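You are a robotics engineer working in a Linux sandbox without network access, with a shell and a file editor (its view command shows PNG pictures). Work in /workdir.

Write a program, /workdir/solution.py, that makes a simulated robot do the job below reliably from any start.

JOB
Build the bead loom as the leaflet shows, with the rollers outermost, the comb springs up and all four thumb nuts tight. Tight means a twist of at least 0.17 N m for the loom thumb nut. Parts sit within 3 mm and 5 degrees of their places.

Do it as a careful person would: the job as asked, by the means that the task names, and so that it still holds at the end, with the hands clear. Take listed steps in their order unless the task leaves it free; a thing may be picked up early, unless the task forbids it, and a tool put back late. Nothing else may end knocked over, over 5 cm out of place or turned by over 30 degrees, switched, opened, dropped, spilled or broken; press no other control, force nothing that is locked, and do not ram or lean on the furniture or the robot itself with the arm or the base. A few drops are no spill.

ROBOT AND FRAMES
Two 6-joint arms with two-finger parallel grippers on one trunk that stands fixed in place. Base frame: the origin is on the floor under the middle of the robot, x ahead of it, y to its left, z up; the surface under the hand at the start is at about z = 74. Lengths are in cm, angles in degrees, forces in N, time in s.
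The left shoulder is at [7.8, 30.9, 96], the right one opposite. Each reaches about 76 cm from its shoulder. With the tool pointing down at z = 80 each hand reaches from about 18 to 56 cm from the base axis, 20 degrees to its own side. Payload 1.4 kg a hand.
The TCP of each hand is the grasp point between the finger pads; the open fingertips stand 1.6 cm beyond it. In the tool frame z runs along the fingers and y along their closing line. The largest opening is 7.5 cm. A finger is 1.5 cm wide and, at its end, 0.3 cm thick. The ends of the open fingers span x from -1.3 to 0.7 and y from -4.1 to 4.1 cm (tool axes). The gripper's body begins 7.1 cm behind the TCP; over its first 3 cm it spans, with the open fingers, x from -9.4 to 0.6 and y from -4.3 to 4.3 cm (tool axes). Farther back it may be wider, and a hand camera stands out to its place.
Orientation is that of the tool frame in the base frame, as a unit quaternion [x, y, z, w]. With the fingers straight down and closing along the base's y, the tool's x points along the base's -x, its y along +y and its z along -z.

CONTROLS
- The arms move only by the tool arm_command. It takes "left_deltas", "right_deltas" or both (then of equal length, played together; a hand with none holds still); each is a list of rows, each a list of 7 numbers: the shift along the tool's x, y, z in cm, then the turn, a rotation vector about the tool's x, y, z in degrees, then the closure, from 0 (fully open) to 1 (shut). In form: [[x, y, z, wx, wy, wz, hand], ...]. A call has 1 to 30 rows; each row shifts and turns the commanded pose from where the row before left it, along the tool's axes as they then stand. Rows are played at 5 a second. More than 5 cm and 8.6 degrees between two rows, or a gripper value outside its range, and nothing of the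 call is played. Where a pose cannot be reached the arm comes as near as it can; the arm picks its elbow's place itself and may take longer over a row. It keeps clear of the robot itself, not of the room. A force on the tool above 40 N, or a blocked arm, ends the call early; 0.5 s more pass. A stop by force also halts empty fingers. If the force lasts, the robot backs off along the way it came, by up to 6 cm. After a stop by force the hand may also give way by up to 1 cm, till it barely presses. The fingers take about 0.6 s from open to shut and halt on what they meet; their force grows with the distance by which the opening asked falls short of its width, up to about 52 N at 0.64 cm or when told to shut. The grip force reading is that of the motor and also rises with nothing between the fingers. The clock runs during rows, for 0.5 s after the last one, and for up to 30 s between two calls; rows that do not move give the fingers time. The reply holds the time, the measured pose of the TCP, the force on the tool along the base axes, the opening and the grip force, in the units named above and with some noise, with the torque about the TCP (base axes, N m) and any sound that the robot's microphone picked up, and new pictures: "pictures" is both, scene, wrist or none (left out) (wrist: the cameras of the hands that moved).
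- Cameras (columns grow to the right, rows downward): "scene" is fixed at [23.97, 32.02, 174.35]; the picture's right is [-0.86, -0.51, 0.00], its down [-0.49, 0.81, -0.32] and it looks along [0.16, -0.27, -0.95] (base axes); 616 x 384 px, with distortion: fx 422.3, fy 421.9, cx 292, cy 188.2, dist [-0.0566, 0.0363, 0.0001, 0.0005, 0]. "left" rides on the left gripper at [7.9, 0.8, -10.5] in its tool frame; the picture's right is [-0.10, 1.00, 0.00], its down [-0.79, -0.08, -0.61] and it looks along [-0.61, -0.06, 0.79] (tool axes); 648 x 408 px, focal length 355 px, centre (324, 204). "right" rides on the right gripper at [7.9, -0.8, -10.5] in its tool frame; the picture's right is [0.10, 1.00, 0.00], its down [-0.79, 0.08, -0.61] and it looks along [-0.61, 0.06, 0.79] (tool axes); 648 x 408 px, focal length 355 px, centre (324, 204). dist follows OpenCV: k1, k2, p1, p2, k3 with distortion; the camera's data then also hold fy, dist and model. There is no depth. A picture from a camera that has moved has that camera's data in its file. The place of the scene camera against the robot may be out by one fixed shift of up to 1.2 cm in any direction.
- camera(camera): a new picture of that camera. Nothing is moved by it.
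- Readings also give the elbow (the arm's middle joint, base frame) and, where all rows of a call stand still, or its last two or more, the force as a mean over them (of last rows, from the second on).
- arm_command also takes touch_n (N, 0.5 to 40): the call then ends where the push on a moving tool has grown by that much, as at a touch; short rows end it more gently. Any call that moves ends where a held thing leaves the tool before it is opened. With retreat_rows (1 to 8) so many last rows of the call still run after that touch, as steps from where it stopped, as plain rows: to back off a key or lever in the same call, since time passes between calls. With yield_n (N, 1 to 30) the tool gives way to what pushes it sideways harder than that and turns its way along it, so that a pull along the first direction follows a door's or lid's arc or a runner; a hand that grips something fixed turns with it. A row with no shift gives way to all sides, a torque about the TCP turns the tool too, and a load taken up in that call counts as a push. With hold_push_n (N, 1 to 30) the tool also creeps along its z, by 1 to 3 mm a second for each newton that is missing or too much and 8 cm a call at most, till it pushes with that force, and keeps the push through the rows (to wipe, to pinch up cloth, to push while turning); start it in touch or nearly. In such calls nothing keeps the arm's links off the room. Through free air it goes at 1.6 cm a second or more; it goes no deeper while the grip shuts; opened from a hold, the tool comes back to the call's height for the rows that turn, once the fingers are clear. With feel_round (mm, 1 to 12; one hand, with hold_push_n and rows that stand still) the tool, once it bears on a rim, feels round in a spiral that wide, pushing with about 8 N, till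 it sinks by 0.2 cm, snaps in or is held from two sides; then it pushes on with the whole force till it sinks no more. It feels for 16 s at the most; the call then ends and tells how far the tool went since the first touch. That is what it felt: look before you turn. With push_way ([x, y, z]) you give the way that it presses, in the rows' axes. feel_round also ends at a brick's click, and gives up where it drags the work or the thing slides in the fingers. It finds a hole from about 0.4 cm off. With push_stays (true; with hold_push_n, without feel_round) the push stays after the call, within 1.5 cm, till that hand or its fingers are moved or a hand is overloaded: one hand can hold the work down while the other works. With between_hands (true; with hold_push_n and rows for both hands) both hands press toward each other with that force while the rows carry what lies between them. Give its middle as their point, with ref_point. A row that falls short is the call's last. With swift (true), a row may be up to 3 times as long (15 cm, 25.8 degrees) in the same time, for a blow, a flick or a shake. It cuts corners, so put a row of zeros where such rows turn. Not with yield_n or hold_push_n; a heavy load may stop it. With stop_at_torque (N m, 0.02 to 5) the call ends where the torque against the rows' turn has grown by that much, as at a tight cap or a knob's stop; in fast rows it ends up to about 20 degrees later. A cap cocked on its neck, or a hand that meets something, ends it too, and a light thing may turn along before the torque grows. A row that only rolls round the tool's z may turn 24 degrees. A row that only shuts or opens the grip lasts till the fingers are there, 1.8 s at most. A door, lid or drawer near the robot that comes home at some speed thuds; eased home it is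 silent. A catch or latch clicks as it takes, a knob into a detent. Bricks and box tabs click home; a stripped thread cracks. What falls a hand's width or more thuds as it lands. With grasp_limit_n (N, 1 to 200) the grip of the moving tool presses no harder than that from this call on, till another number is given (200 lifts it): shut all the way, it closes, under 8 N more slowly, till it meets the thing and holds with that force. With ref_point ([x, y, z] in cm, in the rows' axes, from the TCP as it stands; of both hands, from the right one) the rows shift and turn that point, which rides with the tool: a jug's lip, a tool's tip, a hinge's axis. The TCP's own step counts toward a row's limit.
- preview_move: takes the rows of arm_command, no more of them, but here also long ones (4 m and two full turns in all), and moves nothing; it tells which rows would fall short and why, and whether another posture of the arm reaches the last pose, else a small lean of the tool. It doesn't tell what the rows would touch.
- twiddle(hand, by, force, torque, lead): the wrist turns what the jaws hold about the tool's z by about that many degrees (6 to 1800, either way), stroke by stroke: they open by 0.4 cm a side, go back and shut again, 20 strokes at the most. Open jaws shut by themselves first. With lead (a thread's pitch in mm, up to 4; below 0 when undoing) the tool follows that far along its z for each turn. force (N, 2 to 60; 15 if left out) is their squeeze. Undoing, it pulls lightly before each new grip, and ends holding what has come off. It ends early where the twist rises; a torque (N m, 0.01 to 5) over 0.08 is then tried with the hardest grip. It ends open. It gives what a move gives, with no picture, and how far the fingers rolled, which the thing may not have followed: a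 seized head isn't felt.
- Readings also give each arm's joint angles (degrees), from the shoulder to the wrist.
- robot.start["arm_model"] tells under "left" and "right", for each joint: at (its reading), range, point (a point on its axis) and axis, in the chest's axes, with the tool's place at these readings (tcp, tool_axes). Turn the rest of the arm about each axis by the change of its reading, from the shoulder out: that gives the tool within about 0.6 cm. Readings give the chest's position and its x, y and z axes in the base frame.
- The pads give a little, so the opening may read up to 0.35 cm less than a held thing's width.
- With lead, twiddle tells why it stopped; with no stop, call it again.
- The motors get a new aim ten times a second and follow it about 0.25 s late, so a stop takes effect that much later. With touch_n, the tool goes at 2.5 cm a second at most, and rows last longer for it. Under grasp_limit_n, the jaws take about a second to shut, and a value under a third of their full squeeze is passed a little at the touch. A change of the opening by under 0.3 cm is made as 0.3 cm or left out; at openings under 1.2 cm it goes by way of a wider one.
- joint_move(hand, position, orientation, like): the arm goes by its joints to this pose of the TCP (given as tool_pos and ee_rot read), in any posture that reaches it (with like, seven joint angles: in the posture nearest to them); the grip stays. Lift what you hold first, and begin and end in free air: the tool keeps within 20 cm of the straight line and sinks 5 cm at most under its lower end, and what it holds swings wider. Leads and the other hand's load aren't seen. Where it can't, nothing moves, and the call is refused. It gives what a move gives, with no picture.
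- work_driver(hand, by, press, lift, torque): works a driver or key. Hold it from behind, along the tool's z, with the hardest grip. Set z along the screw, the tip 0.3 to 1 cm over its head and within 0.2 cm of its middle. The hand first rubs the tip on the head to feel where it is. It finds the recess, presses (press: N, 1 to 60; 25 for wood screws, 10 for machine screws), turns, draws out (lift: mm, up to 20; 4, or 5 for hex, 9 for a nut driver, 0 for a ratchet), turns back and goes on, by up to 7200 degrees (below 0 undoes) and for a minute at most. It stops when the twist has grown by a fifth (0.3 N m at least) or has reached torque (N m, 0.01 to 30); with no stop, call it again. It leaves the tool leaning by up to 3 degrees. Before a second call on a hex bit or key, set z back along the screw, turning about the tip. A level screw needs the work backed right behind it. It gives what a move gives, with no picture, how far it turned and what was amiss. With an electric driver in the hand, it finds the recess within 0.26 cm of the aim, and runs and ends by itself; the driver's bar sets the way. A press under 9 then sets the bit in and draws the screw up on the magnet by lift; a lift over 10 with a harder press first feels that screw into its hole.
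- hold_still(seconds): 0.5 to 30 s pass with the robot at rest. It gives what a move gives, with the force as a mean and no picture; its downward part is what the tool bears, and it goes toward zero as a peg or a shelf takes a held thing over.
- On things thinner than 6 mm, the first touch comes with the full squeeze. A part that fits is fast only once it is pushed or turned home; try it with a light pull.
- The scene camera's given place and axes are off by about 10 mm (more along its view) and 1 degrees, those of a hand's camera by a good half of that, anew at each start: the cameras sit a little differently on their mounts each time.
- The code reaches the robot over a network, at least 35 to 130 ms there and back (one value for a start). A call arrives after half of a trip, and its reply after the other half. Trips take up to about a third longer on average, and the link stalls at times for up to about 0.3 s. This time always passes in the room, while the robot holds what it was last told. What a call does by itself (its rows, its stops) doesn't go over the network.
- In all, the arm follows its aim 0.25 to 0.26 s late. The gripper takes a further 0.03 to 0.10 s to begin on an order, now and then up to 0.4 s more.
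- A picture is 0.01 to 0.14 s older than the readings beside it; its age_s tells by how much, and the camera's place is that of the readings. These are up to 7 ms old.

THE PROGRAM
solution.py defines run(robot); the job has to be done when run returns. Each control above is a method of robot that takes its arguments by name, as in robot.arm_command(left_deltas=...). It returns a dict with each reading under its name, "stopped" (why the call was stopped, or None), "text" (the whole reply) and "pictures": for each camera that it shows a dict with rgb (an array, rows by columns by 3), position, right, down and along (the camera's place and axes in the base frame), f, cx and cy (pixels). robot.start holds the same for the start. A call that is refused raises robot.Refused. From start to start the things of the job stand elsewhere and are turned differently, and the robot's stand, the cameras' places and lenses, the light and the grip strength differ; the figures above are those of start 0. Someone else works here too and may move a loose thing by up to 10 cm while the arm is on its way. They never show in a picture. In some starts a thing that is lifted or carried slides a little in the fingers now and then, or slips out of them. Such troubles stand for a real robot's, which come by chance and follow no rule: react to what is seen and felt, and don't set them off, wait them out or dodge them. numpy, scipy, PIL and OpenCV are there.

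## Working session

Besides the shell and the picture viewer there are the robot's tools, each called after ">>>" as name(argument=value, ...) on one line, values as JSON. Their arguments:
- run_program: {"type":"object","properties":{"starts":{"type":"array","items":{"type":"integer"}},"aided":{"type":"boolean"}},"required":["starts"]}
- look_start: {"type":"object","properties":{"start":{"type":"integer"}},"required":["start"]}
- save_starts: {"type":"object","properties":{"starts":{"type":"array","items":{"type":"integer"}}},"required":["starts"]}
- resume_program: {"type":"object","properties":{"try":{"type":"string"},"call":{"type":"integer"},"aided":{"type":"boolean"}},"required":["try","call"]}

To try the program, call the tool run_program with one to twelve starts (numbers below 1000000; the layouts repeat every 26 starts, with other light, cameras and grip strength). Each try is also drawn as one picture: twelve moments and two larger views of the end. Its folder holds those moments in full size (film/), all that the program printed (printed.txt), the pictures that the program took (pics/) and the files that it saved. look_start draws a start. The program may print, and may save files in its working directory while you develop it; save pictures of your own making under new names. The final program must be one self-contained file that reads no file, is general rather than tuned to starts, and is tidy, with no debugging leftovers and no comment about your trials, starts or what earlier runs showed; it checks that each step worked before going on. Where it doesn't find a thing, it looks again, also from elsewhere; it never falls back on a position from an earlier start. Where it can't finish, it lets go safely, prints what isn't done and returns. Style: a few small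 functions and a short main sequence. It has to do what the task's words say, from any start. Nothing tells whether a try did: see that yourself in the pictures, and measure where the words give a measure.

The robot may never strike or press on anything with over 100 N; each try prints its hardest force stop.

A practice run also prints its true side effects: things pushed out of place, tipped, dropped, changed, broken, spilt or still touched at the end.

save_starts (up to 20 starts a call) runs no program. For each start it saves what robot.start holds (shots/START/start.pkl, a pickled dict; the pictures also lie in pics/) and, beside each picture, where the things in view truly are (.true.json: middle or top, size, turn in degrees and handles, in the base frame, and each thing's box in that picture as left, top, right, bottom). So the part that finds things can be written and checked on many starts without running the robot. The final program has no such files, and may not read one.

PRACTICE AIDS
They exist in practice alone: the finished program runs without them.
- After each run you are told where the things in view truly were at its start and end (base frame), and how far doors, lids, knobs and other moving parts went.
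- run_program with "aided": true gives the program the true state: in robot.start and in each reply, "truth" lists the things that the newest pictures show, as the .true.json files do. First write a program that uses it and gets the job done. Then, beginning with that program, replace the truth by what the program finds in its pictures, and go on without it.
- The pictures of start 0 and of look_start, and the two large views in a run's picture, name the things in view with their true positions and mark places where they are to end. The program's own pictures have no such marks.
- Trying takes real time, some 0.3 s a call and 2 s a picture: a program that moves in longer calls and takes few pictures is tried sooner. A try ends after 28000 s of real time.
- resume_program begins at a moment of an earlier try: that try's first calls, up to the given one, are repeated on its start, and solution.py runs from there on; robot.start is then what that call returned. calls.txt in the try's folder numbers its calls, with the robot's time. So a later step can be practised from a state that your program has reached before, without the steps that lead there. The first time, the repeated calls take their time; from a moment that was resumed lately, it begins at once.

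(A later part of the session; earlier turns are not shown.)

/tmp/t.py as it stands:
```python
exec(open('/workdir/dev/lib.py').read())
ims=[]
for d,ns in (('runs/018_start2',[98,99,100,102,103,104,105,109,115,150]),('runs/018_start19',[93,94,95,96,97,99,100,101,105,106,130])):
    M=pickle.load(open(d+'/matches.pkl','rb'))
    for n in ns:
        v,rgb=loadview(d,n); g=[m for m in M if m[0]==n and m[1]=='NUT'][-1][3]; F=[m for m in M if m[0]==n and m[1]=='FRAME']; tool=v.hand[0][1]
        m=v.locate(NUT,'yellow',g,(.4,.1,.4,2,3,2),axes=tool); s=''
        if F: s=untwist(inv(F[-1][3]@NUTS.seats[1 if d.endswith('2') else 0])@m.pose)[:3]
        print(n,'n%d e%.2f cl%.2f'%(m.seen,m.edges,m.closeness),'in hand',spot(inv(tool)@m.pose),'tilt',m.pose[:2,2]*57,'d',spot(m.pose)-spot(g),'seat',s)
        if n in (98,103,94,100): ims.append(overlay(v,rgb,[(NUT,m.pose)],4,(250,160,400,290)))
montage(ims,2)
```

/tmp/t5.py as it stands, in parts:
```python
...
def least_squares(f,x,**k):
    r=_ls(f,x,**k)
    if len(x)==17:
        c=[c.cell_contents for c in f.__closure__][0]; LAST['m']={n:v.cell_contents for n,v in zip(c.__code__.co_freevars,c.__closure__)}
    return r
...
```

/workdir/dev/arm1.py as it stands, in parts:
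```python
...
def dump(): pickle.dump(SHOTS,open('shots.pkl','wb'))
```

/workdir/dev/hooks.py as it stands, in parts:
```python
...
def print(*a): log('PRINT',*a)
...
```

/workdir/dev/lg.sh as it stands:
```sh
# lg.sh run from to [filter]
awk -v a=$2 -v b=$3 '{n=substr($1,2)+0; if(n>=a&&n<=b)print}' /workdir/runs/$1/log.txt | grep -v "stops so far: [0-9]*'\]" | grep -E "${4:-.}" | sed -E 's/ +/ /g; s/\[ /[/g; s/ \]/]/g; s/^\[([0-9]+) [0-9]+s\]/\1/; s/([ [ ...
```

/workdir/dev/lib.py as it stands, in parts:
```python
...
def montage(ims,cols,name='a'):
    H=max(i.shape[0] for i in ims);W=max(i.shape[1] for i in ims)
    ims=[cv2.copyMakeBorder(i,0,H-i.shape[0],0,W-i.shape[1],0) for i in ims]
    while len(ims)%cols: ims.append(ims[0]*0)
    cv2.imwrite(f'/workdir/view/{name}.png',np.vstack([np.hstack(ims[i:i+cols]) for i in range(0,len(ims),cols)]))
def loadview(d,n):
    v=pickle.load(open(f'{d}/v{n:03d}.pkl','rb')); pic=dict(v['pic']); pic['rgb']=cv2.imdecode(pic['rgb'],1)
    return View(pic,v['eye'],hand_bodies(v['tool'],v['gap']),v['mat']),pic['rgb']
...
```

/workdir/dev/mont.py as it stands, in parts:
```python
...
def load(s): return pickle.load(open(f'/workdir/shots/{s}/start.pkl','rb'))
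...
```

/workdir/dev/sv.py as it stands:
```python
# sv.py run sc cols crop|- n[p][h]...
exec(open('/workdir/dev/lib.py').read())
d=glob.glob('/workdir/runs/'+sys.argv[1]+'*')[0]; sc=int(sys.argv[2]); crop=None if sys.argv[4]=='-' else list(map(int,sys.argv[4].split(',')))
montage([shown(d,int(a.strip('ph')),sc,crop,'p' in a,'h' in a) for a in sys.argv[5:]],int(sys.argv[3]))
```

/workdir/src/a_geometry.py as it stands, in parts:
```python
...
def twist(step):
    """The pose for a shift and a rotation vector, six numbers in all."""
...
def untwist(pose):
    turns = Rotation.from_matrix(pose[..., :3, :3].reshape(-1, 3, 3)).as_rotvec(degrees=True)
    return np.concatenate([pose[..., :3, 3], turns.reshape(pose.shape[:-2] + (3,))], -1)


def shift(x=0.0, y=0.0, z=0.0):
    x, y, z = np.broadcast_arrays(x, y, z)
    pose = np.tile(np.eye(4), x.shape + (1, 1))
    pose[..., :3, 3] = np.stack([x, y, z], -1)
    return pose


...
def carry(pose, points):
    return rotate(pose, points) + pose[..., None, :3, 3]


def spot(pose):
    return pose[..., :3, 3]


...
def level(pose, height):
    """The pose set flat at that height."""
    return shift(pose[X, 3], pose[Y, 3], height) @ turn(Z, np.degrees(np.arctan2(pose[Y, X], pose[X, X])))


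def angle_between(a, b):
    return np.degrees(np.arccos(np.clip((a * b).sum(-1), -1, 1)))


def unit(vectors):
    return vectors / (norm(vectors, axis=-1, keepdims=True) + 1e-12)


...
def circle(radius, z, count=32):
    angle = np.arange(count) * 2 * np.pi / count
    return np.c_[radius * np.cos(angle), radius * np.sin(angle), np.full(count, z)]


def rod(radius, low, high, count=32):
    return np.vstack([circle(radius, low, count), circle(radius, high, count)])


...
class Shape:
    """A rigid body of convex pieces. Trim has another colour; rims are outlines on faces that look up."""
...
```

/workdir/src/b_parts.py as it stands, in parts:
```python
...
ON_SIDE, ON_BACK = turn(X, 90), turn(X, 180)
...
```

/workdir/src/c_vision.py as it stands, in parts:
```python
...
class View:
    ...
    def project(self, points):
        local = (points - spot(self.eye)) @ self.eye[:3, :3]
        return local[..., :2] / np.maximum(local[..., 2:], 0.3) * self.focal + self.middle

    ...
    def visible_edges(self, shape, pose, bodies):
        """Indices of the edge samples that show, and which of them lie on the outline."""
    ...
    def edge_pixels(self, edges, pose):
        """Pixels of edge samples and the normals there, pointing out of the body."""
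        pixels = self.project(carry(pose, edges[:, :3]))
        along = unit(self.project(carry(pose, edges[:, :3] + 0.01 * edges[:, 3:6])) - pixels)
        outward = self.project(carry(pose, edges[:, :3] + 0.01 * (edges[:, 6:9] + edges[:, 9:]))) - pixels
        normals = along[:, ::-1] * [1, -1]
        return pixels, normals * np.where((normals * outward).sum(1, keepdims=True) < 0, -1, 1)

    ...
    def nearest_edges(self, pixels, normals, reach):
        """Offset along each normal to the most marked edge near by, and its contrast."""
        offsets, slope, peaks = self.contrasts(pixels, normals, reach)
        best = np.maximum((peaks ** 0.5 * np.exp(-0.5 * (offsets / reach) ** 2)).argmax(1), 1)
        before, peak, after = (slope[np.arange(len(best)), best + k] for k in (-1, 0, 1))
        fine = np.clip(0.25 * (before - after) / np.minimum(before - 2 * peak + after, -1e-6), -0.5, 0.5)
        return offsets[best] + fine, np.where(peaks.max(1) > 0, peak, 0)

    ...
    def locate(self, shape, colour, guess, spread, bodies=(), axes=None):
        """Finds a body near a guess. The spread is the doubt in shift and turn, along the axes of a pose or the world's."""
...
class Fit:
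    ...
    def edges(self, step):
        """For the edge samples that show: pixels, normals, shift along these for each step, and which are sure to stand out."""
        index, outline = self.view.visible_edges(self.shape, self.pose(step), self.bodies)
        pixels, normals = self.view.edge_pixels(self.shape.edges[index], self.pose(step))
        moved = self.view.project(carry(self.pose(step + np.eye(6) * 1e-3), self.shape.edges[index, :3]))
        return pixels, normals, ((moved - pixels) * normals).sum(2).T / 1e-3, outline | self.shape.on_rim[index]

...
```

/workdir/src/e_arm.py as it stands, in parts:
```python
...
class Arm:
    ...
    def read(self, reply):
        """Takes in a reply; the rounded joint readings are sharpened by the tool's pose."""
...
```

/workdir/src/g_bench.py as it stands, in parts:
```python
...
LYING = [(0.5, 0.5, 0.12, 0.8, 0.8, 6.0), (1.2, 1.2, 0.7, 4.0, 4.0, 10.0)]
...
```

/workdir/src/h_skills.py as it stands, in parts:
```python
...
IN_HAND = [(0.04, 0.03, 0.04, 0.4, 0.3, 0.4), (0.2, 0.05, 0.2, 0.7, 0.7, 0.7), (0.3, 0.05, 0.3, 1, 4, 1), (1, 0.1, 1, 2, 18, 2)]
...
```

View /workdir/view/a.png

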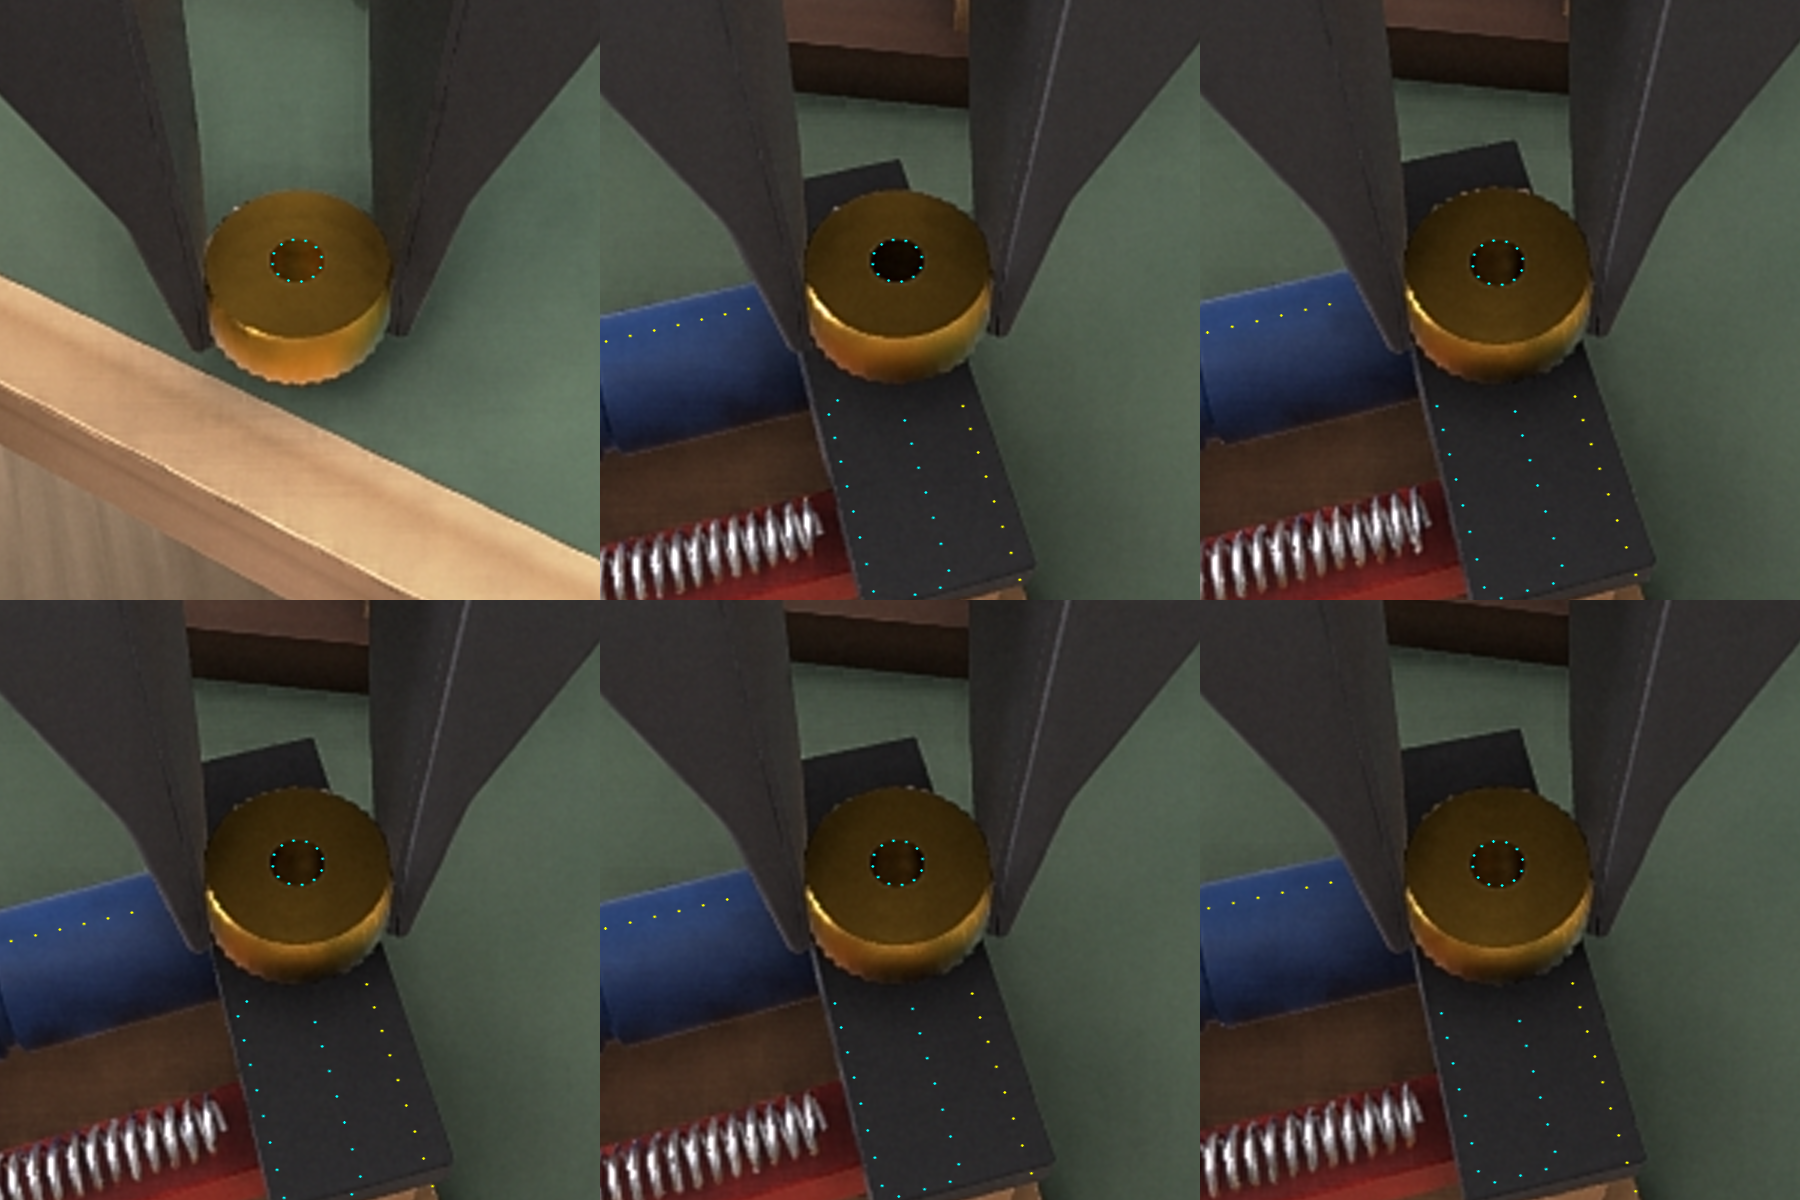

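```bash
cd /workdir && sed -i 's/,115,150\]/,115]/; s/,106,130\]/,106]/' /tmp/t.py && python3 /tmp/t.py | sed -E 's/ +/ /g; s/([ [-])0\./\1./g' | tail -11
```

```text
115 n34 e0.62 cl0.41 in hand [ .06 -. 1.13] tilt [-.87 .04] d [ .02 .1 -.19] seat [-.03 .21 .53]
93 n40 e0.53 cl0.44 in hand [-.07 -.01 1.82] tilt [1.53 .68] d [-.01 -.03 -.18] seat 
94 n40 e0.80 cl0.72 in hand [-.02 . 1.73] tilt [.25 1.27] d [ .01 -.02 -.08] seat [-.33 -.32 .95]
95 n40 e0.78 cl0.71 in hand [-.03 . 1.75] tilt [-.71 .51] d [ .01 -.02 -.1 ] seat [ .14 -.07 1.32]
96 n40 e0.78 cl0.70 in hand [. .01 1.7 ] tilt [-.47 .49] d [ .01 -. -.05] seat [-.03 .02 .87]
97 n40 e0.78 cl0.70 in hand [-.01 .01 1.72] tilt [-.85 .69] d [ .01 -.01 -.07] seat [-.07 .08 .88]
99 n40 e0.78 cl0.70 in hand [.01 .01 1.7 ] tilt [-1.01 .52] d [ .01 -. -.04] seat [-.08 .08 1.01]
100 n40 e0.78 cl0.69 in hand [.01 .01 1.7 ] tilt [-.92 .43] d [ .01 -. -.04] seat [-.08 .06 .89]
101 n40 e0.78 cl0.71 in hand [. .01 1.71] tilt [-.93 .39] d [ .01 -. -.05] seat [-.08 .07 .9 ]
105 n40 e0.78 cl0.70 in hand [. .01 1.71] tilt [-1.35 .24] d [ .01 -.01 -.06] seat [-.12 -.03 1.13]
106 n40 e0.78 cl0.69 in hand [.01 .01 1.71] tilt [-1.27 .13] d [ .01 -. -.05] seat [-.14 .04 .92]
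```

View /workdir/view/a.png

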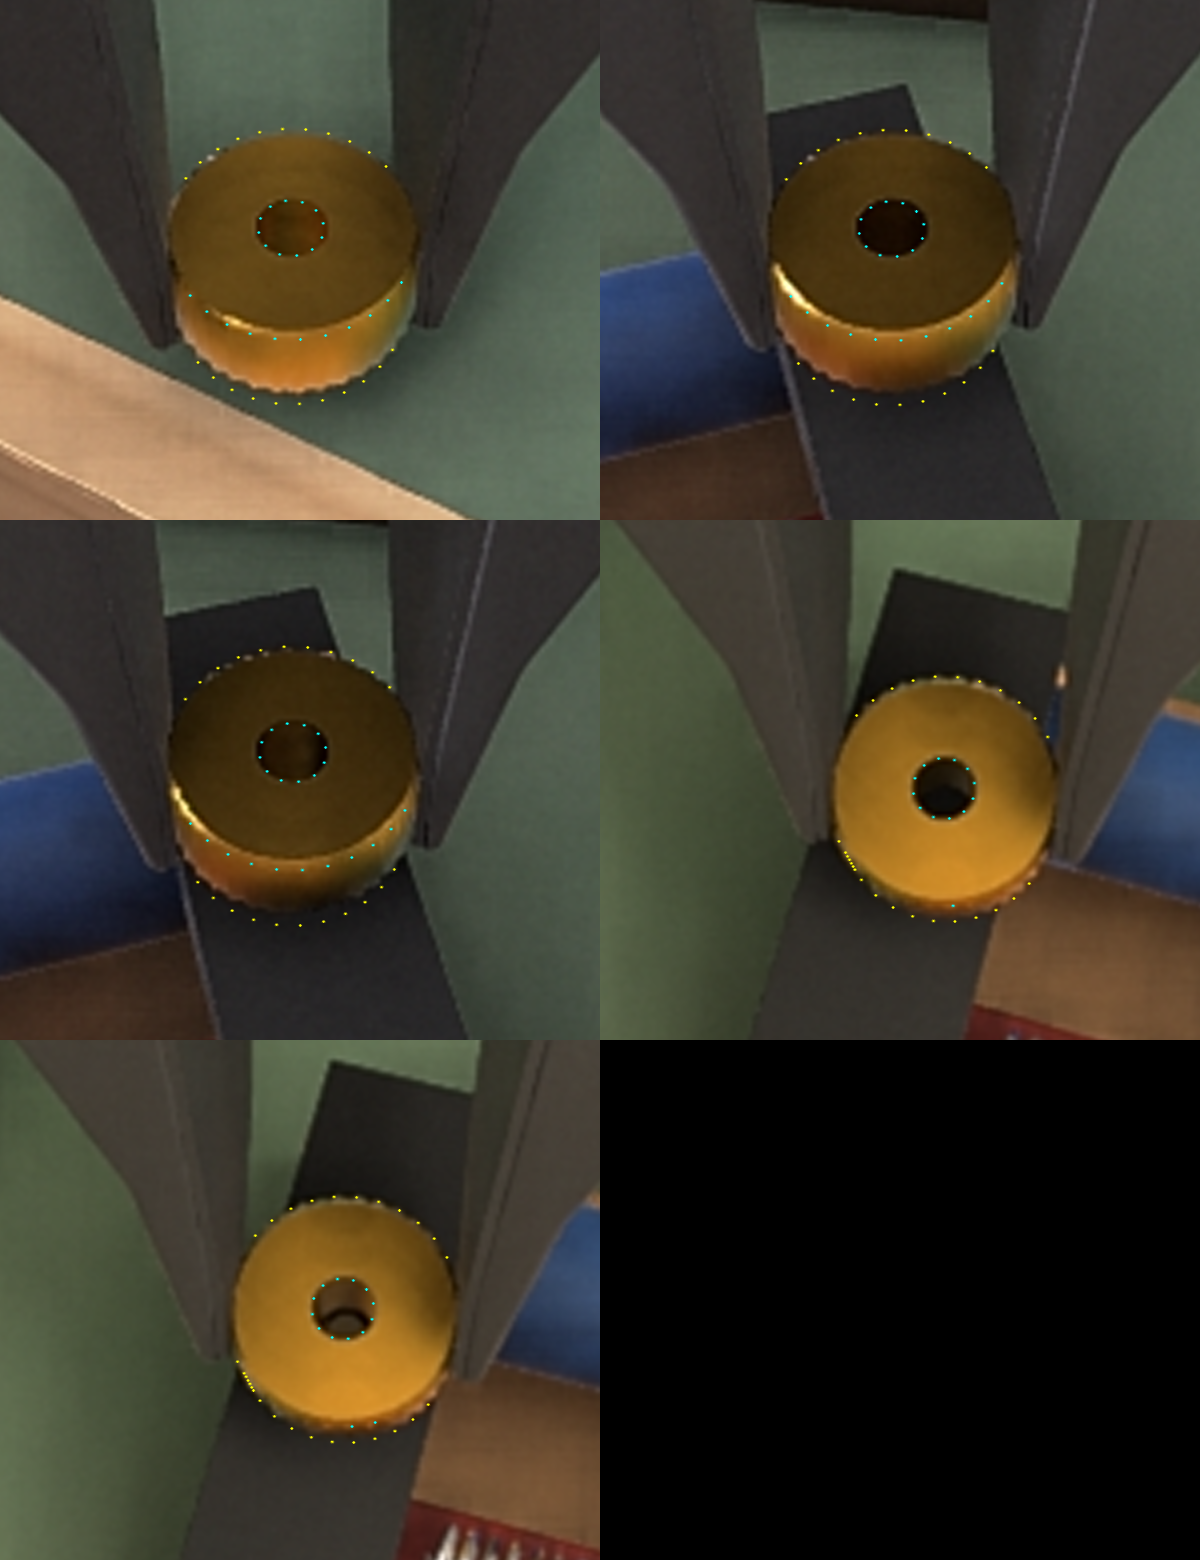

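```bash
cd /workdir && cat > /tmp/t.py <<'E'
exec(open('/workdir/dev/lib.py').read())
import re
obs=[]
for d in ('runs/018_start2','runs/018_start19'):
    M=pickle.load(open(d+'/matches.pkl','rb'))
    for n in sorted({m[0] for m in M if m[1]=='NUT'}):
        m=[m for m in M if m[0]==n and m[1]=='NUT'][0]
        if m[7]==LYING[0] and m[5]>.6 and abs(m[3][2,3]-74.7)<.3: obs.append((d,n,level(m[3],74.7)))
print([(o[0][-2:],o[1]) for o in obs])
def shape(R,c,cz,rb): return Shape([np.vstack([rod(R,cz-.7,.7-cz,48),rod(R-c,-.7,.7,48)])],rims=[circle(rb,.7,16)],step=.15)
V=[(loadview(d,n),T) for d,n,T in obs]; ims=[]
for (v,rgb),T in V[:12]:
    # top plane rectified
    g=np.linspace(-1.9,1.9,380); xx,yy=np.meshgrid(g,g); u=unit((spot(v.eye)-spot(T))*[1,1,0]); w=np.cross([0,0,1],u)
    m=v.locate(shape(1.2,.1,.1,.35),'yellow',T,(.3,.3,.01,.1,.1,1)); T=m.pose
    px=v.project(spot(T)+xx[...,None]*w+yy[...,None]*u+[0,0,.7]).astype(np.float32); im=cv2.remap(rgb[:,:,::-1].copy(),px[...,0],px[...,1],cv2.INTER_CUBIC)
    for r in (.35,1.1,1.2):
        for a in np.arange(0,6.28,.3): cv2.circle(im,(int(190+100*r*np.cos(a)),int(190+100*r*np.sin(a))),1,(255,0,255),-1)
    ims.append(im); print('%.0f cm %.0f deg'%(norm(spot(v.eye)-spot(T)),angle_between(unit(spot(v.eye)-spot(T)),np.array([0,0,1]))),'%.2f'%m.closeness,end=' | ')
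montage(ims,4); pickle.dump(obs,open('/tmp/nutobs.pkl','wb'))
E
python3 /tmp/t.py
```

```text
[('t2', 96), ('t2', 97), ('19', 91), ('19', 92), ('19', 145), ('19', 146), ('19', 200), ('19', 201), ('19', 203), ('19', 204), ('19', 258), ('19', 259)]
18 cm 27 deg 0.51 | 16 cm 31 deg 0.47 | 19 cm 9 deg 0.41 | 17 cm 10 deg 0.41 | 18 cm 16 deg 0.52 | 16 cm 18 deg 0.53 | 17 cm 50 deg 0.47 | 16 cm 56 deg 0.45 | 18 cm 10 deg 0.41 | 16 cm 11 deg 0.38 | 16 cm 46 deg 0.42 | 15 cm 51 deg 0.43 | 
```

View /workdir/view/a.png

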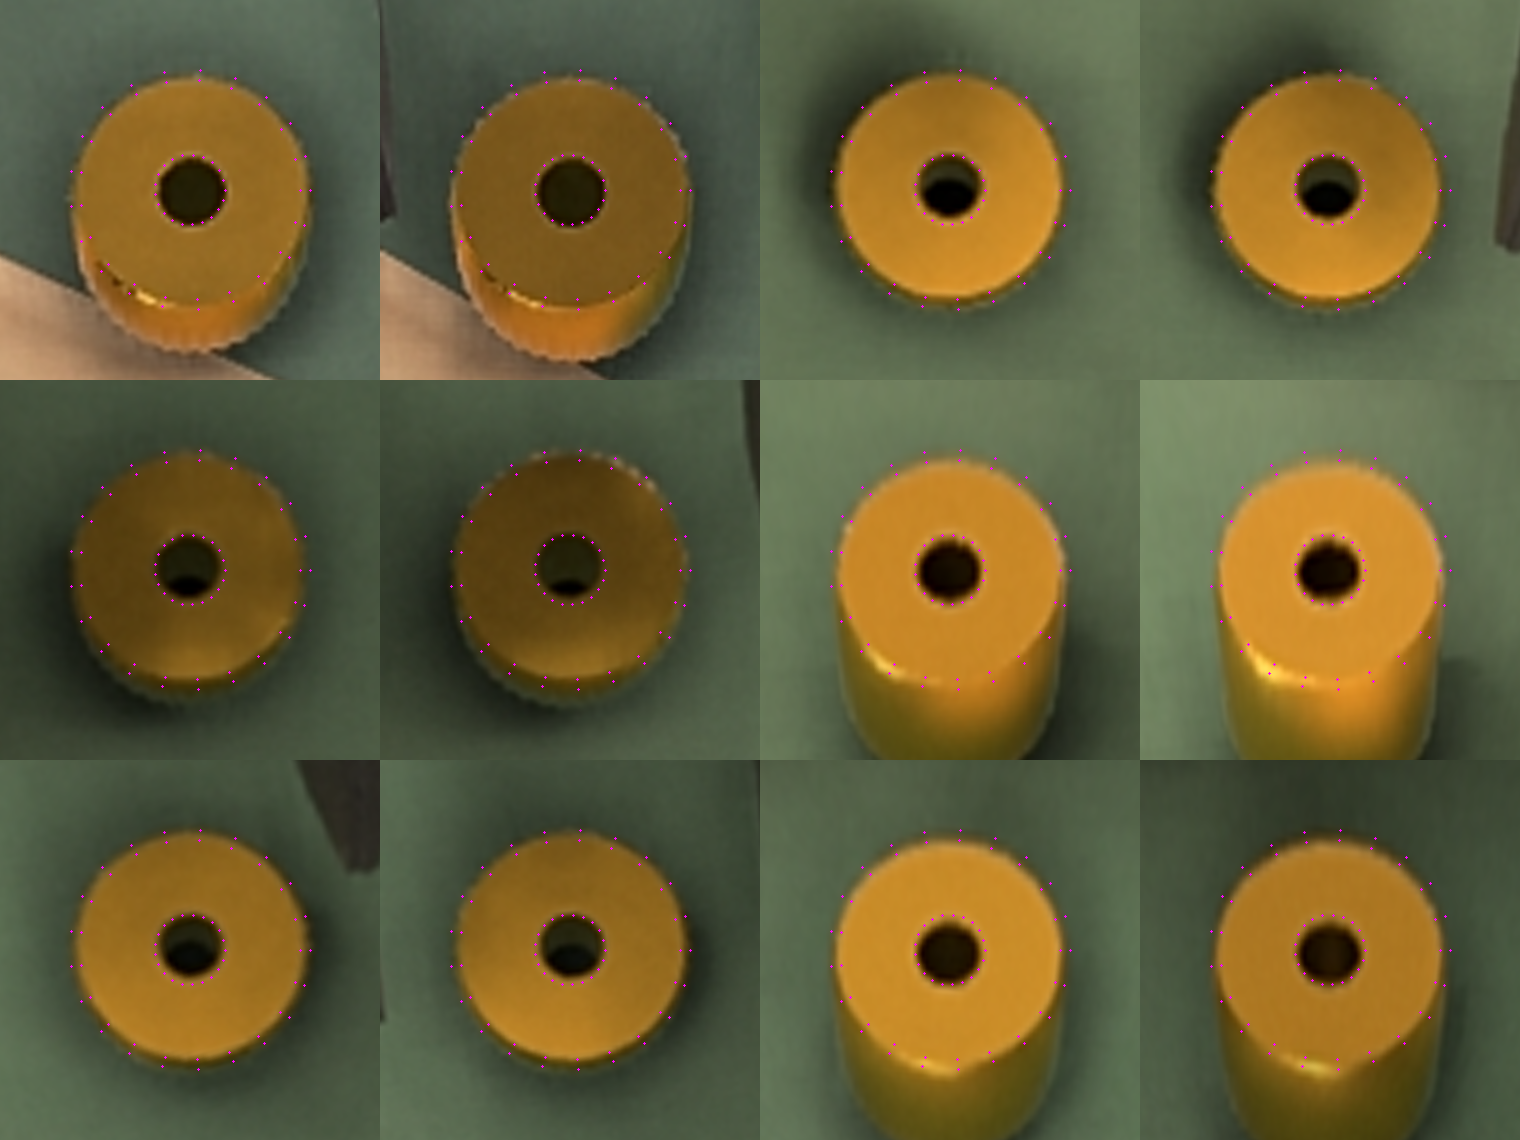

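```bash
cd /workdir && cat > /tmp/t.py <<'E'
exec(open('/workdir/dev/lib.py').read())
S=Shape([rod(1.14,-.66,.7,48)],rims=[circle(.32,.7,16)],step=.15); OBS=[]
for d in ('runs/018_start2','runs/018_start19'):
    M=pickle.load(open(d+'/matches.pkl','rb')); last=None
    for n in sorted({m[0] for m in M if m[1]=='NUT'}):
        m=[m for m in M if m[0]==n and m[1]=='NUT'][-1]
        if m[5]<.6 or m[7] not in LYING+IN_HAND: continue
        v,rgb=loadview(d,n); held=m[7] in IN_HAND; key=inv(v.eye)@m[3]
        if held and last is not None and norm(spot(key)-spot(last))<.03 and n%8: continue
        last=key; T=m[3] if m[3][2,2]>0 else m[3]@ON_BACK
        f=v.locate(S,'yellow',T,(.3,.3,.3,1,1,1)); idx,o=v.visible_edges(S,f.pose,[]); px,nn=v.edge_pixels(S.edges[idx],f.pose); off,con=v.nearest_edges(px,nn,3); ok=(con>6)&(abs(off)<3)
        E=S.edges[idx]; cls=np.where(S.on_rim[idx],0,np.where(abs(E[:,5])>.5,4,np.where(E[:,2]<0,3,np.where(o,1,2))))
        OBS.append((d,n,v,f.pose,E[ok,:3],cls[ok],(px+off[:,None]*nn)[ok],nn[ok],held,not held and abs(T[2,3]-74.7)<.3 and d[-2:]=='19'))
print(len(OBS),sum(o[8] for o in OBS))
def res(x):
    p=x[:7]; R=[]
    for k,(d,n,v,T,P,c,px,nn,held,lying) in enumerate(OBS):
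        s=x[7+5*k:12+5*k]; T2=shift(*s[:3])@T@twist(np.r_[0,0,0,s[3:],0]); Q=P+unit(P*[1,1,0])*p[c][:,None]+np.outer((c==3)*p[5]+(c==1)*p[6],[0,0,1])
        R+=[((v.project(carry(T2,Q))-px)*nn).sum(1),T2[:2,2]*57/(1.5 if held else .3)*.5,[(T2[2,3]-74.7)/.05*.5*lying]]
    return np.concatenate(R+[p*3])
f=least_squares(res,np.zeros(7+5*len(OBS)),loss='cauchy',f_scale=.6,max_nfev=25)
print('bore,far top,near top,bottom r,side,bottom z,far z',f.x[:7].round(3),np.median(abs(f.fun)))
for k,o in enumerate(OBS):
    if o[8]: print(o[0][-2:],o[1],spot(inv(o[2].hand[0][1])@shift(*f.x[7+5*k:10+5*k])@o[3]),end=' | ')
E
python3 /tmp/t.py | sed -E 's/ +/ /g; s/([ [-])0\./\1./g'
```

```text
49 37
bore,far top,near top,bottom r,side,bottom z,far z [ . -. -.01 .01 .03 .19 -.02] .2636326284140511
t2 98 [ .01 -.02 1.26] | t2 103 [ .09 -.01 1.1 ] | t2 104 [ .09 -.01 1.1 ] | t2 112 [ .12 -.01 1.06] | t2 120 [ .15 -. 1.01] | t2 128 [ .14 -.01 1.04] | t2 136 [ .13 -.01 1.04] | t2 144 [ .13 -.02 1.05] | 19 93 [-.22 .01 1.96] | 19 96 [.07 . 1.59] | 19 104 [.07 . 1.6 ] | 19 112 [ .08 -. 1.59] | 19 120 [.08 . 1.58] | 19 128 [.04 .01 1.63] | 19 136 [.07 . 1.6 ] | 19 144 [-.22 .03 1.9 ] | 19 147 [-.15 .03 1.45] | 19 152 [-.28 -.01 1.6 ] | 19 160 [-.24 -.01 1.55] | 19 161 [-.24 -.01 1.55] | 19 162 [-.26 -.01 1.57] | 19 163 [-.25 -.01 1.56] | 19 168 [-.24 -.01 1.54] | 19 170 [-.25 -.01 1.55] | 19 175 [-.26 -.01 1.57] | 19 176 [-.25 -.01 1.55] | 19 177 [-.24 -.01 1.54] | 19 184 [-.25 -. 1.55] | 19 192 [-.22 . 1.52] | 19 205 [-.41 . 1.82] | 19 208 [-.22 -.02 1.63] | 19 216 [-.18 -.01 1.56] | 19 224 [-.22 -.04 1.6 ] | 19 232 [-.2 -.01 1.6 ] | 19 240 [-.2 -.02 1.59] | 19 248 [-.16 -.01 1.55] | 19 260 [-.14 -.01 1.54] | 
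```

```bash
cd /workdir && cat > /tmp/t.py <<'E'
exec(open('/workdir/dev/lib.py').read())
P=pickle.load(open('runs/018_start19/plays.pkl','rb'))
for p in P:
    if 396<=p[0]<=406: print(p[0],p[8],len(p[4]),'lag',p[4][-1]-p[5],'moved',p[5]-p[3],'F',np.array(p[7]),p[9]['right_tool_pos'])
    if p[0]==398: print(p[4][[0,1,-5,-4,-3,-1]])
E
python3 /tmp/t.py | sed -E 's/ +/ /g; s/([ [-])0\./\1./g'; python3 dev/sv.py 018_start19 2 3 144,70,504,370 90p 94p 95p 96p 100p 105p
```

```text
397 rest 2 lag [ .07 -.25 -.08 -.55 .61 .41] moved [ .05 .01 .03 -.07 -.01 .1 ] F [ 1. 1.3 -1. ] [54.4, -9.08, 78.64]
398 follow 16 lag [ .03 -.1 .62 -.94 .35 -.92] moved [ 12.01 -4.5 -9.65 9.13 -1.1 -11.71] F [ 2. .1 -.6] [51.95, 1.38, 86.66]
[[ 10.99 62.8 57.88 53.4 25.47 -94.03]
 [ 11. 61.22 57.12 55.75 25.47 -94.03]
 [ 21.85 59.57 46.64 63.15 23.89 -105.54]
 [ 23.71 59.66 46.55 62.22 23.79 -107.45]
 [ 23.23 59.8 49.69 60.51 24.82 -106.62]
 [ 23.23 59.8 49.69 60.51 24.82 -106.62]]
399 rest 2 lag [ .05 -.27 -.37 -.14 .48 .49] moved [ .02 .01 .3 -.38 .01 .1 ] F [3.4 .8 1.2] [51.95, 1.41, 86.53]
400 follow 5 lag [-.04 1.38 -1.35 -.56 1.28 -.06] moved [-.14 -.12 -.07 -1.07 .24 -.01] F [-2.5 -1.5 .2] [52.38, 1.5, 86.81]
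401 rest 2 lag [ .1 -.33 .28 -.72 .49 .51] moved [ .06 .02 -.3 .2 . .03] F [ 1.8 .5 -.3] [52.39, 1.57, 86.93]
402 pulse 2 lag [ .06 -.04 -.04 -.24 .53 .42] moved [-.03 .06 -.02 -.41 .21 -.05] F [.3 .6 . ] [52.51, 1.64, 86.96]
403 pulse 2 lag [-. .07 -.37 -.29 .35 .39] moved [ .04 -.08 .32 -.09 .31 .02] F [-1.5 -.5 -.4] [52.37, 1.7, 86.93]
404 pulse 2 lag [-.02 -.52 -.18 -.53 .49 .51] moved [ .13 .4 .14 .05 -.29 -.2 ] F [2.6 .8 .2] [52.24, 1.7, 86.43]
405 pulse 2 lag [ .1 -.32 -.39 -.31 .11 .57] moved [ .04 -.18 .34 -.26 -.05 -.24] F [.6 .6 1. ] [52.22, 1.72, 86.43]
406 pulse 2 lag [ .12 -.22 -.43 -.3 .38 .47] moved [-.09 -.24 .39 -.3 -.11 .03] F [2.9 1.5 .5] [52.27, 1.62, 86.46]
```

View /workdir/view/a.png

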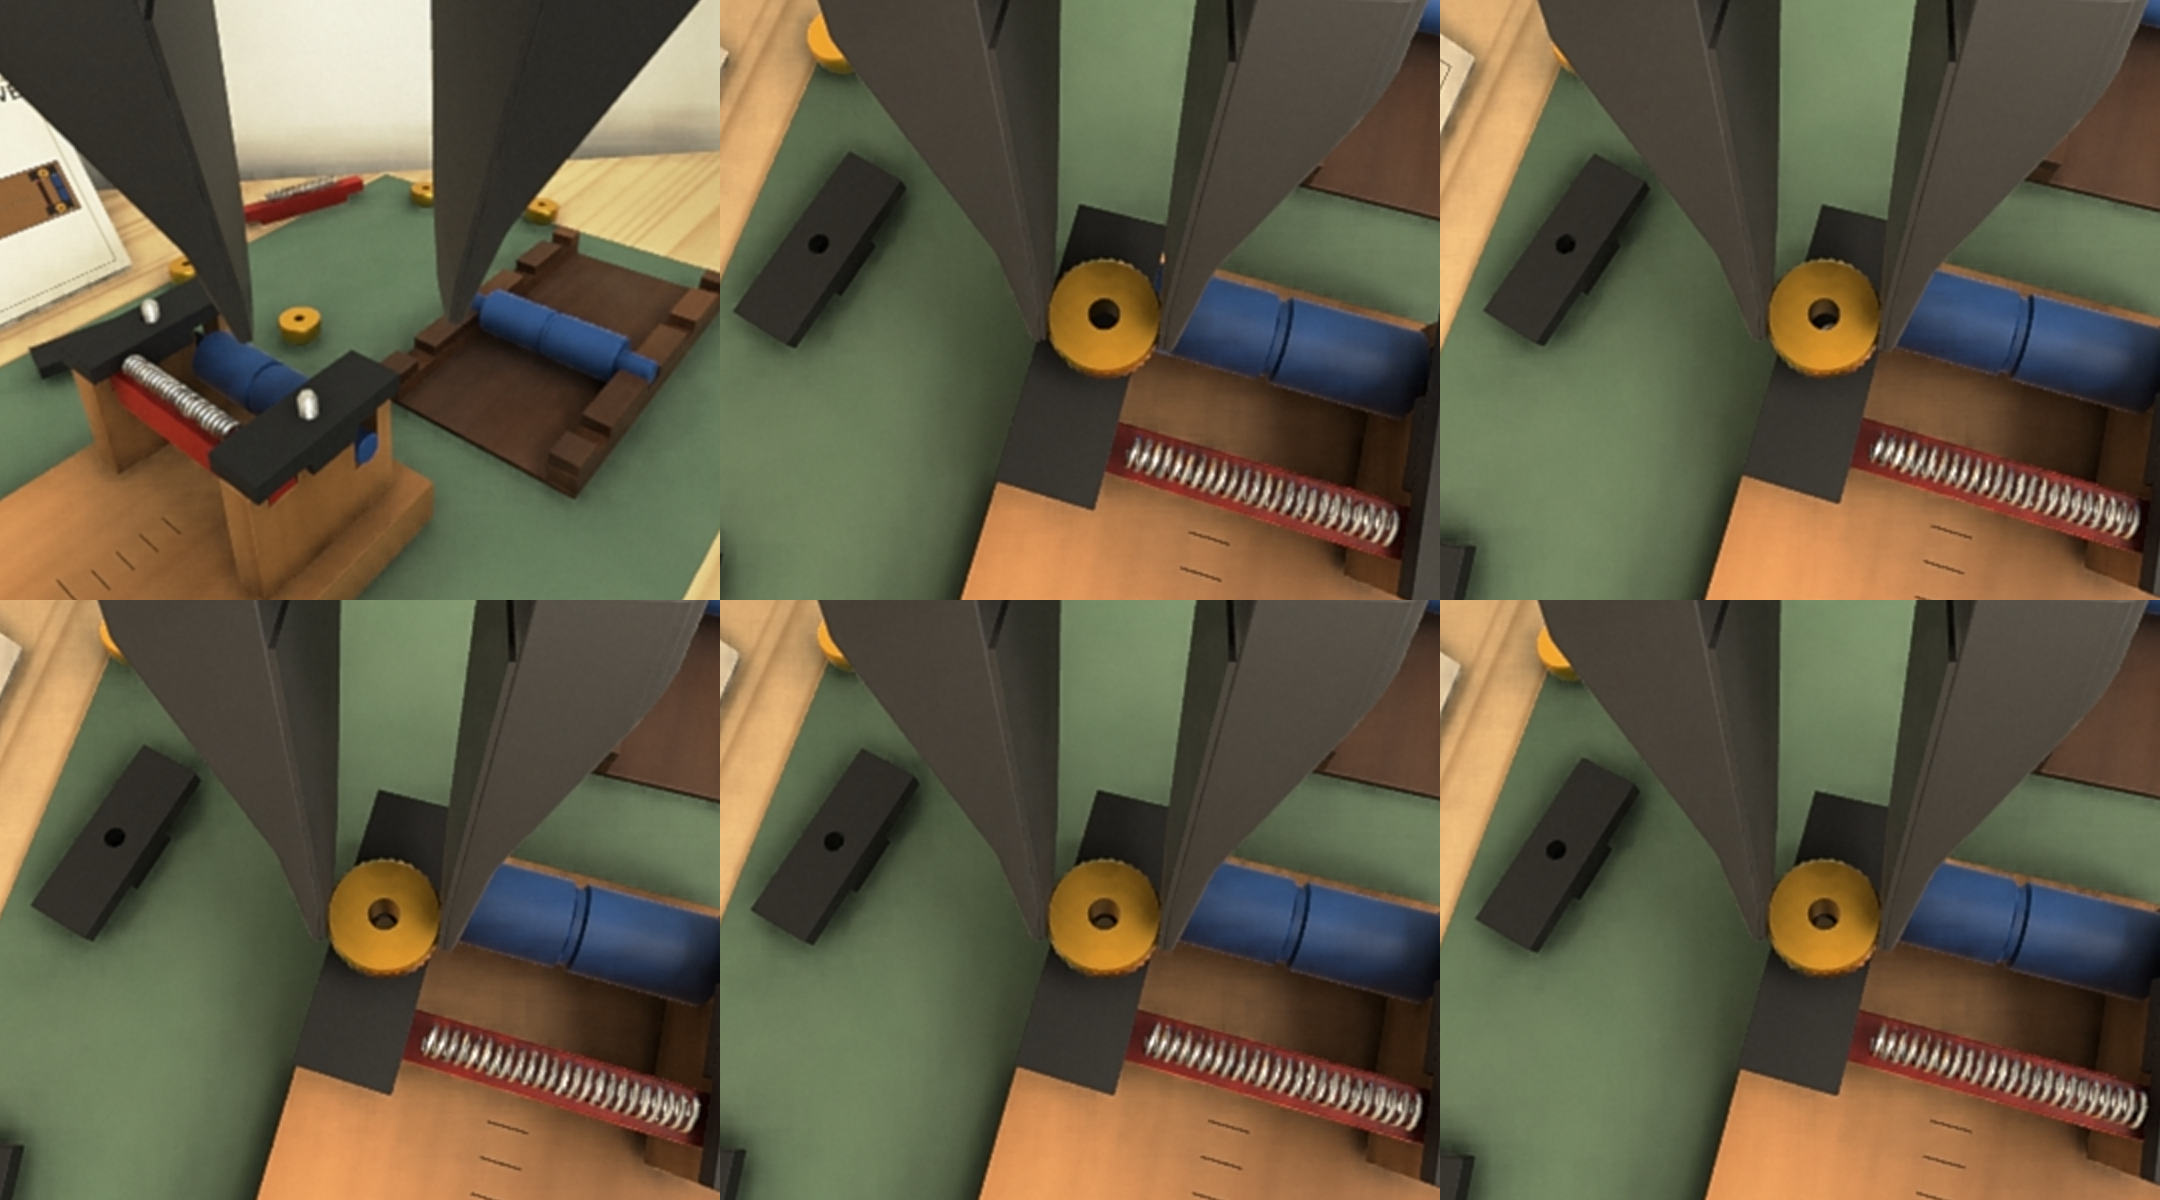

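```bash
cd /workdir && cat > /tmp/t.py <<'E'
exec(open('/workdir/dev/lib.py').read())
P=pickle.load(open('runs/018_start19/plays.pkl','rb'))
for p in P:
    if p[0]==398: print(p[3],p[4][:,1],p[4][:,2],p[5],sep='\n')
# final lag of j2 after long moves, by direction and reach
R=[]
for d in glob.glob('runs/018*'):
  for p in pickle.load(open(d+'/plays.pkl','rb')):
    c=p[4]
    if p[8]=='follow' and len(c)>6 and not p[9]['stopped']:
        dj=np.diff(c[-6:-2,1])
        if (abs(dj)>.15).all() and abs(np.sign(dj).sum())==3: R.append((np.sign(dj[0]),p[5][1],c[-1,1]-p[5][1]))
R=np.array(R)
for s in (1,-1):
    for lo in range(-10,80,15):
        k=(R[:,0]==s)&(R[:,1]>=lo)&(R[:,1]<lo+15)
        if k.sum(): print(s,lo,k.sum(),np.percentile(R[k,2],[10,50,90]))
E
python3 /tmp/t.py | sed -E 's/ +/ /g; s/([ [-])0\./\1./g'
```

```text
[ 11.18 64.39 58.72 52.33 25.58 -93.99]
[62.8 61.22 59.82 58.63 57.66 56.96 56.57 57.91 59.29 59.35 59.45 59.57 59.66 59.8 59.8 59.8 ]
[57.88 57.12 56. 54.49 52.55 50.13 47.12 47.91 47.03 46.91 46.76 46.64 46.55 49.69 49.69 49.69]
[ 23.19 59.89 49.07 61.46 24.47 -105.7 ]
1 5 17 [.93 1.12 1.33]
1 20 23 [1.12 1.26 1.42]
1 35 27 [1.05 1.33 1.54]
1 50 45 [1.08 1.51 1.79]
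1 65 8 [1.28 1.67 2.12]
-1 5 5 [-1.68 -1.3 -1.15]
-1 20 12 [-1.88 -1.7 -1.49]
-1 35 17 [-2.3 -2.09 -1.63]
-1 50 22 [-2.64 -2.32 -1.94]
-1 65 2 [-2.67 -2.51 -2.34]
```

```bash
cd /workdir && ls runs/018_start0/film | head -20; W=400 bash dev/lg.sh 018_start0 256 292 'TEXT|v[0-9]' | head -12; grep -n "^26[0-9]" runs/018_start0/calls.txt | cut -c1-120 | head -4; cat > /tmp/t.py <<'E'
exec(open('/workdir/dev/lib.py').read())
P=pickle.load(open('runs/018_start0/plays.pkl','rb'))
for p in P:
    if p[0] in (258,261,263,265,267,269,277,279,284,288): print(p[0],p[8],p[5],'F',np.array(p[7]),p[9]['right_tool_pos'],p[9]['right_elbow'])
S=pickle.load(open('runs/018_start0/state0256.pkl','rb')); print(untwist(S['fixed']['room']),S['arms'][1]['errors'])
E
python3 /tmp/t.py | sed -E 's/ +/ /g; s/([ [-])0\./\1./g'
```

```text
00_0s.png
01_26s.png
02_49s.png
03_85s.png
04_112s.png
05_161s.png
06_206s.png
07_257s.png
08_317s.png
09_418s.png
10_517s.png
11_606s.png
256 v66 FRAME n418 e0.95 c0.97 at [47.32 8.17 73.97] d [-.03 -.04 -.03] [-.11 .09 -.16]
256 v66 COMB n93 e0.92 c1.00 at [47.98 -2.28 80.15] d [-.01 .02 .01] [-.03 -.18 .25]
260 v67 CAP n90 e0.83 c0.99 at [63.62 -30.38 74.53] d [.07 -.23 -.05] [-.14 .1 -.33]
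260 v67 CAP n90 e0.86 c0.99 at [63.65 -30.35 74.5] d [.1 -.19 -.09] [-.29 .03 -.34]
261 TEXT arm_command None ['the right forearm leant on something, up to 10 N']
262 v68 CAP n90 e0.90 c1.00 at [63.62 -30.22 74.5] d [-. .16 -.04] [-.05 .02 .23]
263 TEXT arm_command None ['the right forearm leant on something, up to 9 N']
265 TEXT arm_command stopped in row 4 (right hand): the arm was blocked; the commanded pose is now the measured one ['the right forearm leant on something, up to 15 N', 'stopped in row 4 (right hand): the arm was blocked; the commanded pose is now the measured one']
267 TEXT arm_command stopped in row 6 (right hand): the arm was blocked; the commanded pose is now the measured one ['the right forearm leant on something, up to 12 N', 'stopped in row 6 (right hand): the arm was blocked; the commanded pose is now the measured one']
269 TEXT arm_command stopped in row 7 (right hand): the force on the tool passed its limit at 40 N (the readings are from after the stop); the commanded pose is now the measured one ['the right forearm leant on something, up to 5 N', 'stopped in row 7 (right hand): the force on the tool passed its limit at 40 N (the readings are from after the stop); the commanded pose is now the measured one']
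273 v69 FRAME n367 e0.96 c0.98 at [47.27 8.27 74.06] d [-.04 .1 .06] [.05 -.01 .18]
276 v70 CAP n90 e0.90 c0.99 at [63.62 -30.37 74.49] d [.01 -.14 -.01] [-.01 -.01 -.23]
260:260 472.2 s arm_command
261:261 474.7 s arm_command
262:262 475.7 s arm_command
263:263 476.7 s arm_command
258 follow [-6.18 65.35 46.55 53.46 22.81 52.3 ] F [ . -.7 1.1] [60.48, -32.64, 79.46] [31.8, -32.8, 107.0]
261 follow [-6.04 65.9 47.81 49.71 23.5 52.9 ] F [.1 .4 1. ] [61.31, -32.42, 78.61] [32.01, -32.7, 106.79]
263 pulse [-5.9 66.18 47.59 49.33 23.32 52.86] F [ 1. .2 -.8] [61.5, -32.35, 78.49] [31.99, -32.71, 106.7]
265 pulse [-6.21 67.92 47.81 49.19 23.25 52.84] F [-2.6 1.1 -.3] [60.87, -32.61, 76.76] [32.29, -32.9, 105.92]
267 follow [-5.98 65.97 43.58 56.49 23.23 52.8 ] F [ .1 -.5 .9] [60.48, -32.35, 80.21] [32.02, -32.69, 106.82]
269 follow [-5.71 69.49 29.6 70.81 23.22 52.81] F [2.3 .4 .4] [59.53, -32.0, 83.14] [32.6, -32.7, 105.18]
277 follow [-5.91 66.51 47.11 50.12 23.26 52.68] F [-.6 .2 1.2] [61.29, -32.35, 78.36] [32.1, -32.7, 106.51]
279 pulse [-5.89 67.58 47.29 48.71 23.41 52.61] F [ .6 -.8 -.4] [61.45, -32.3, 77.39] [32.3, -32.69, 106.11]
284 set_gap [-5.89 69.2 48.68 46.27 23.4 52.7 ] F [ .3 -.6 .4] [61.21, -32.28, 75.36] [32.49, -32.69, 105.41]
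288 follow [-5.83 67.72 31.39 68.96 23.27 52.61] F [ .6 -1. .6] [59.99, -32.14, 83.96] [32.32, -32.71, 106.01]
[47.35 8.27 74. . . 3.77] [ 3.35 -.47 -.12 -2.82 .52 -2.06 1.14 -1.6 .12 .01 -.14 -.01 -. .01 .09 .02 .01]
```

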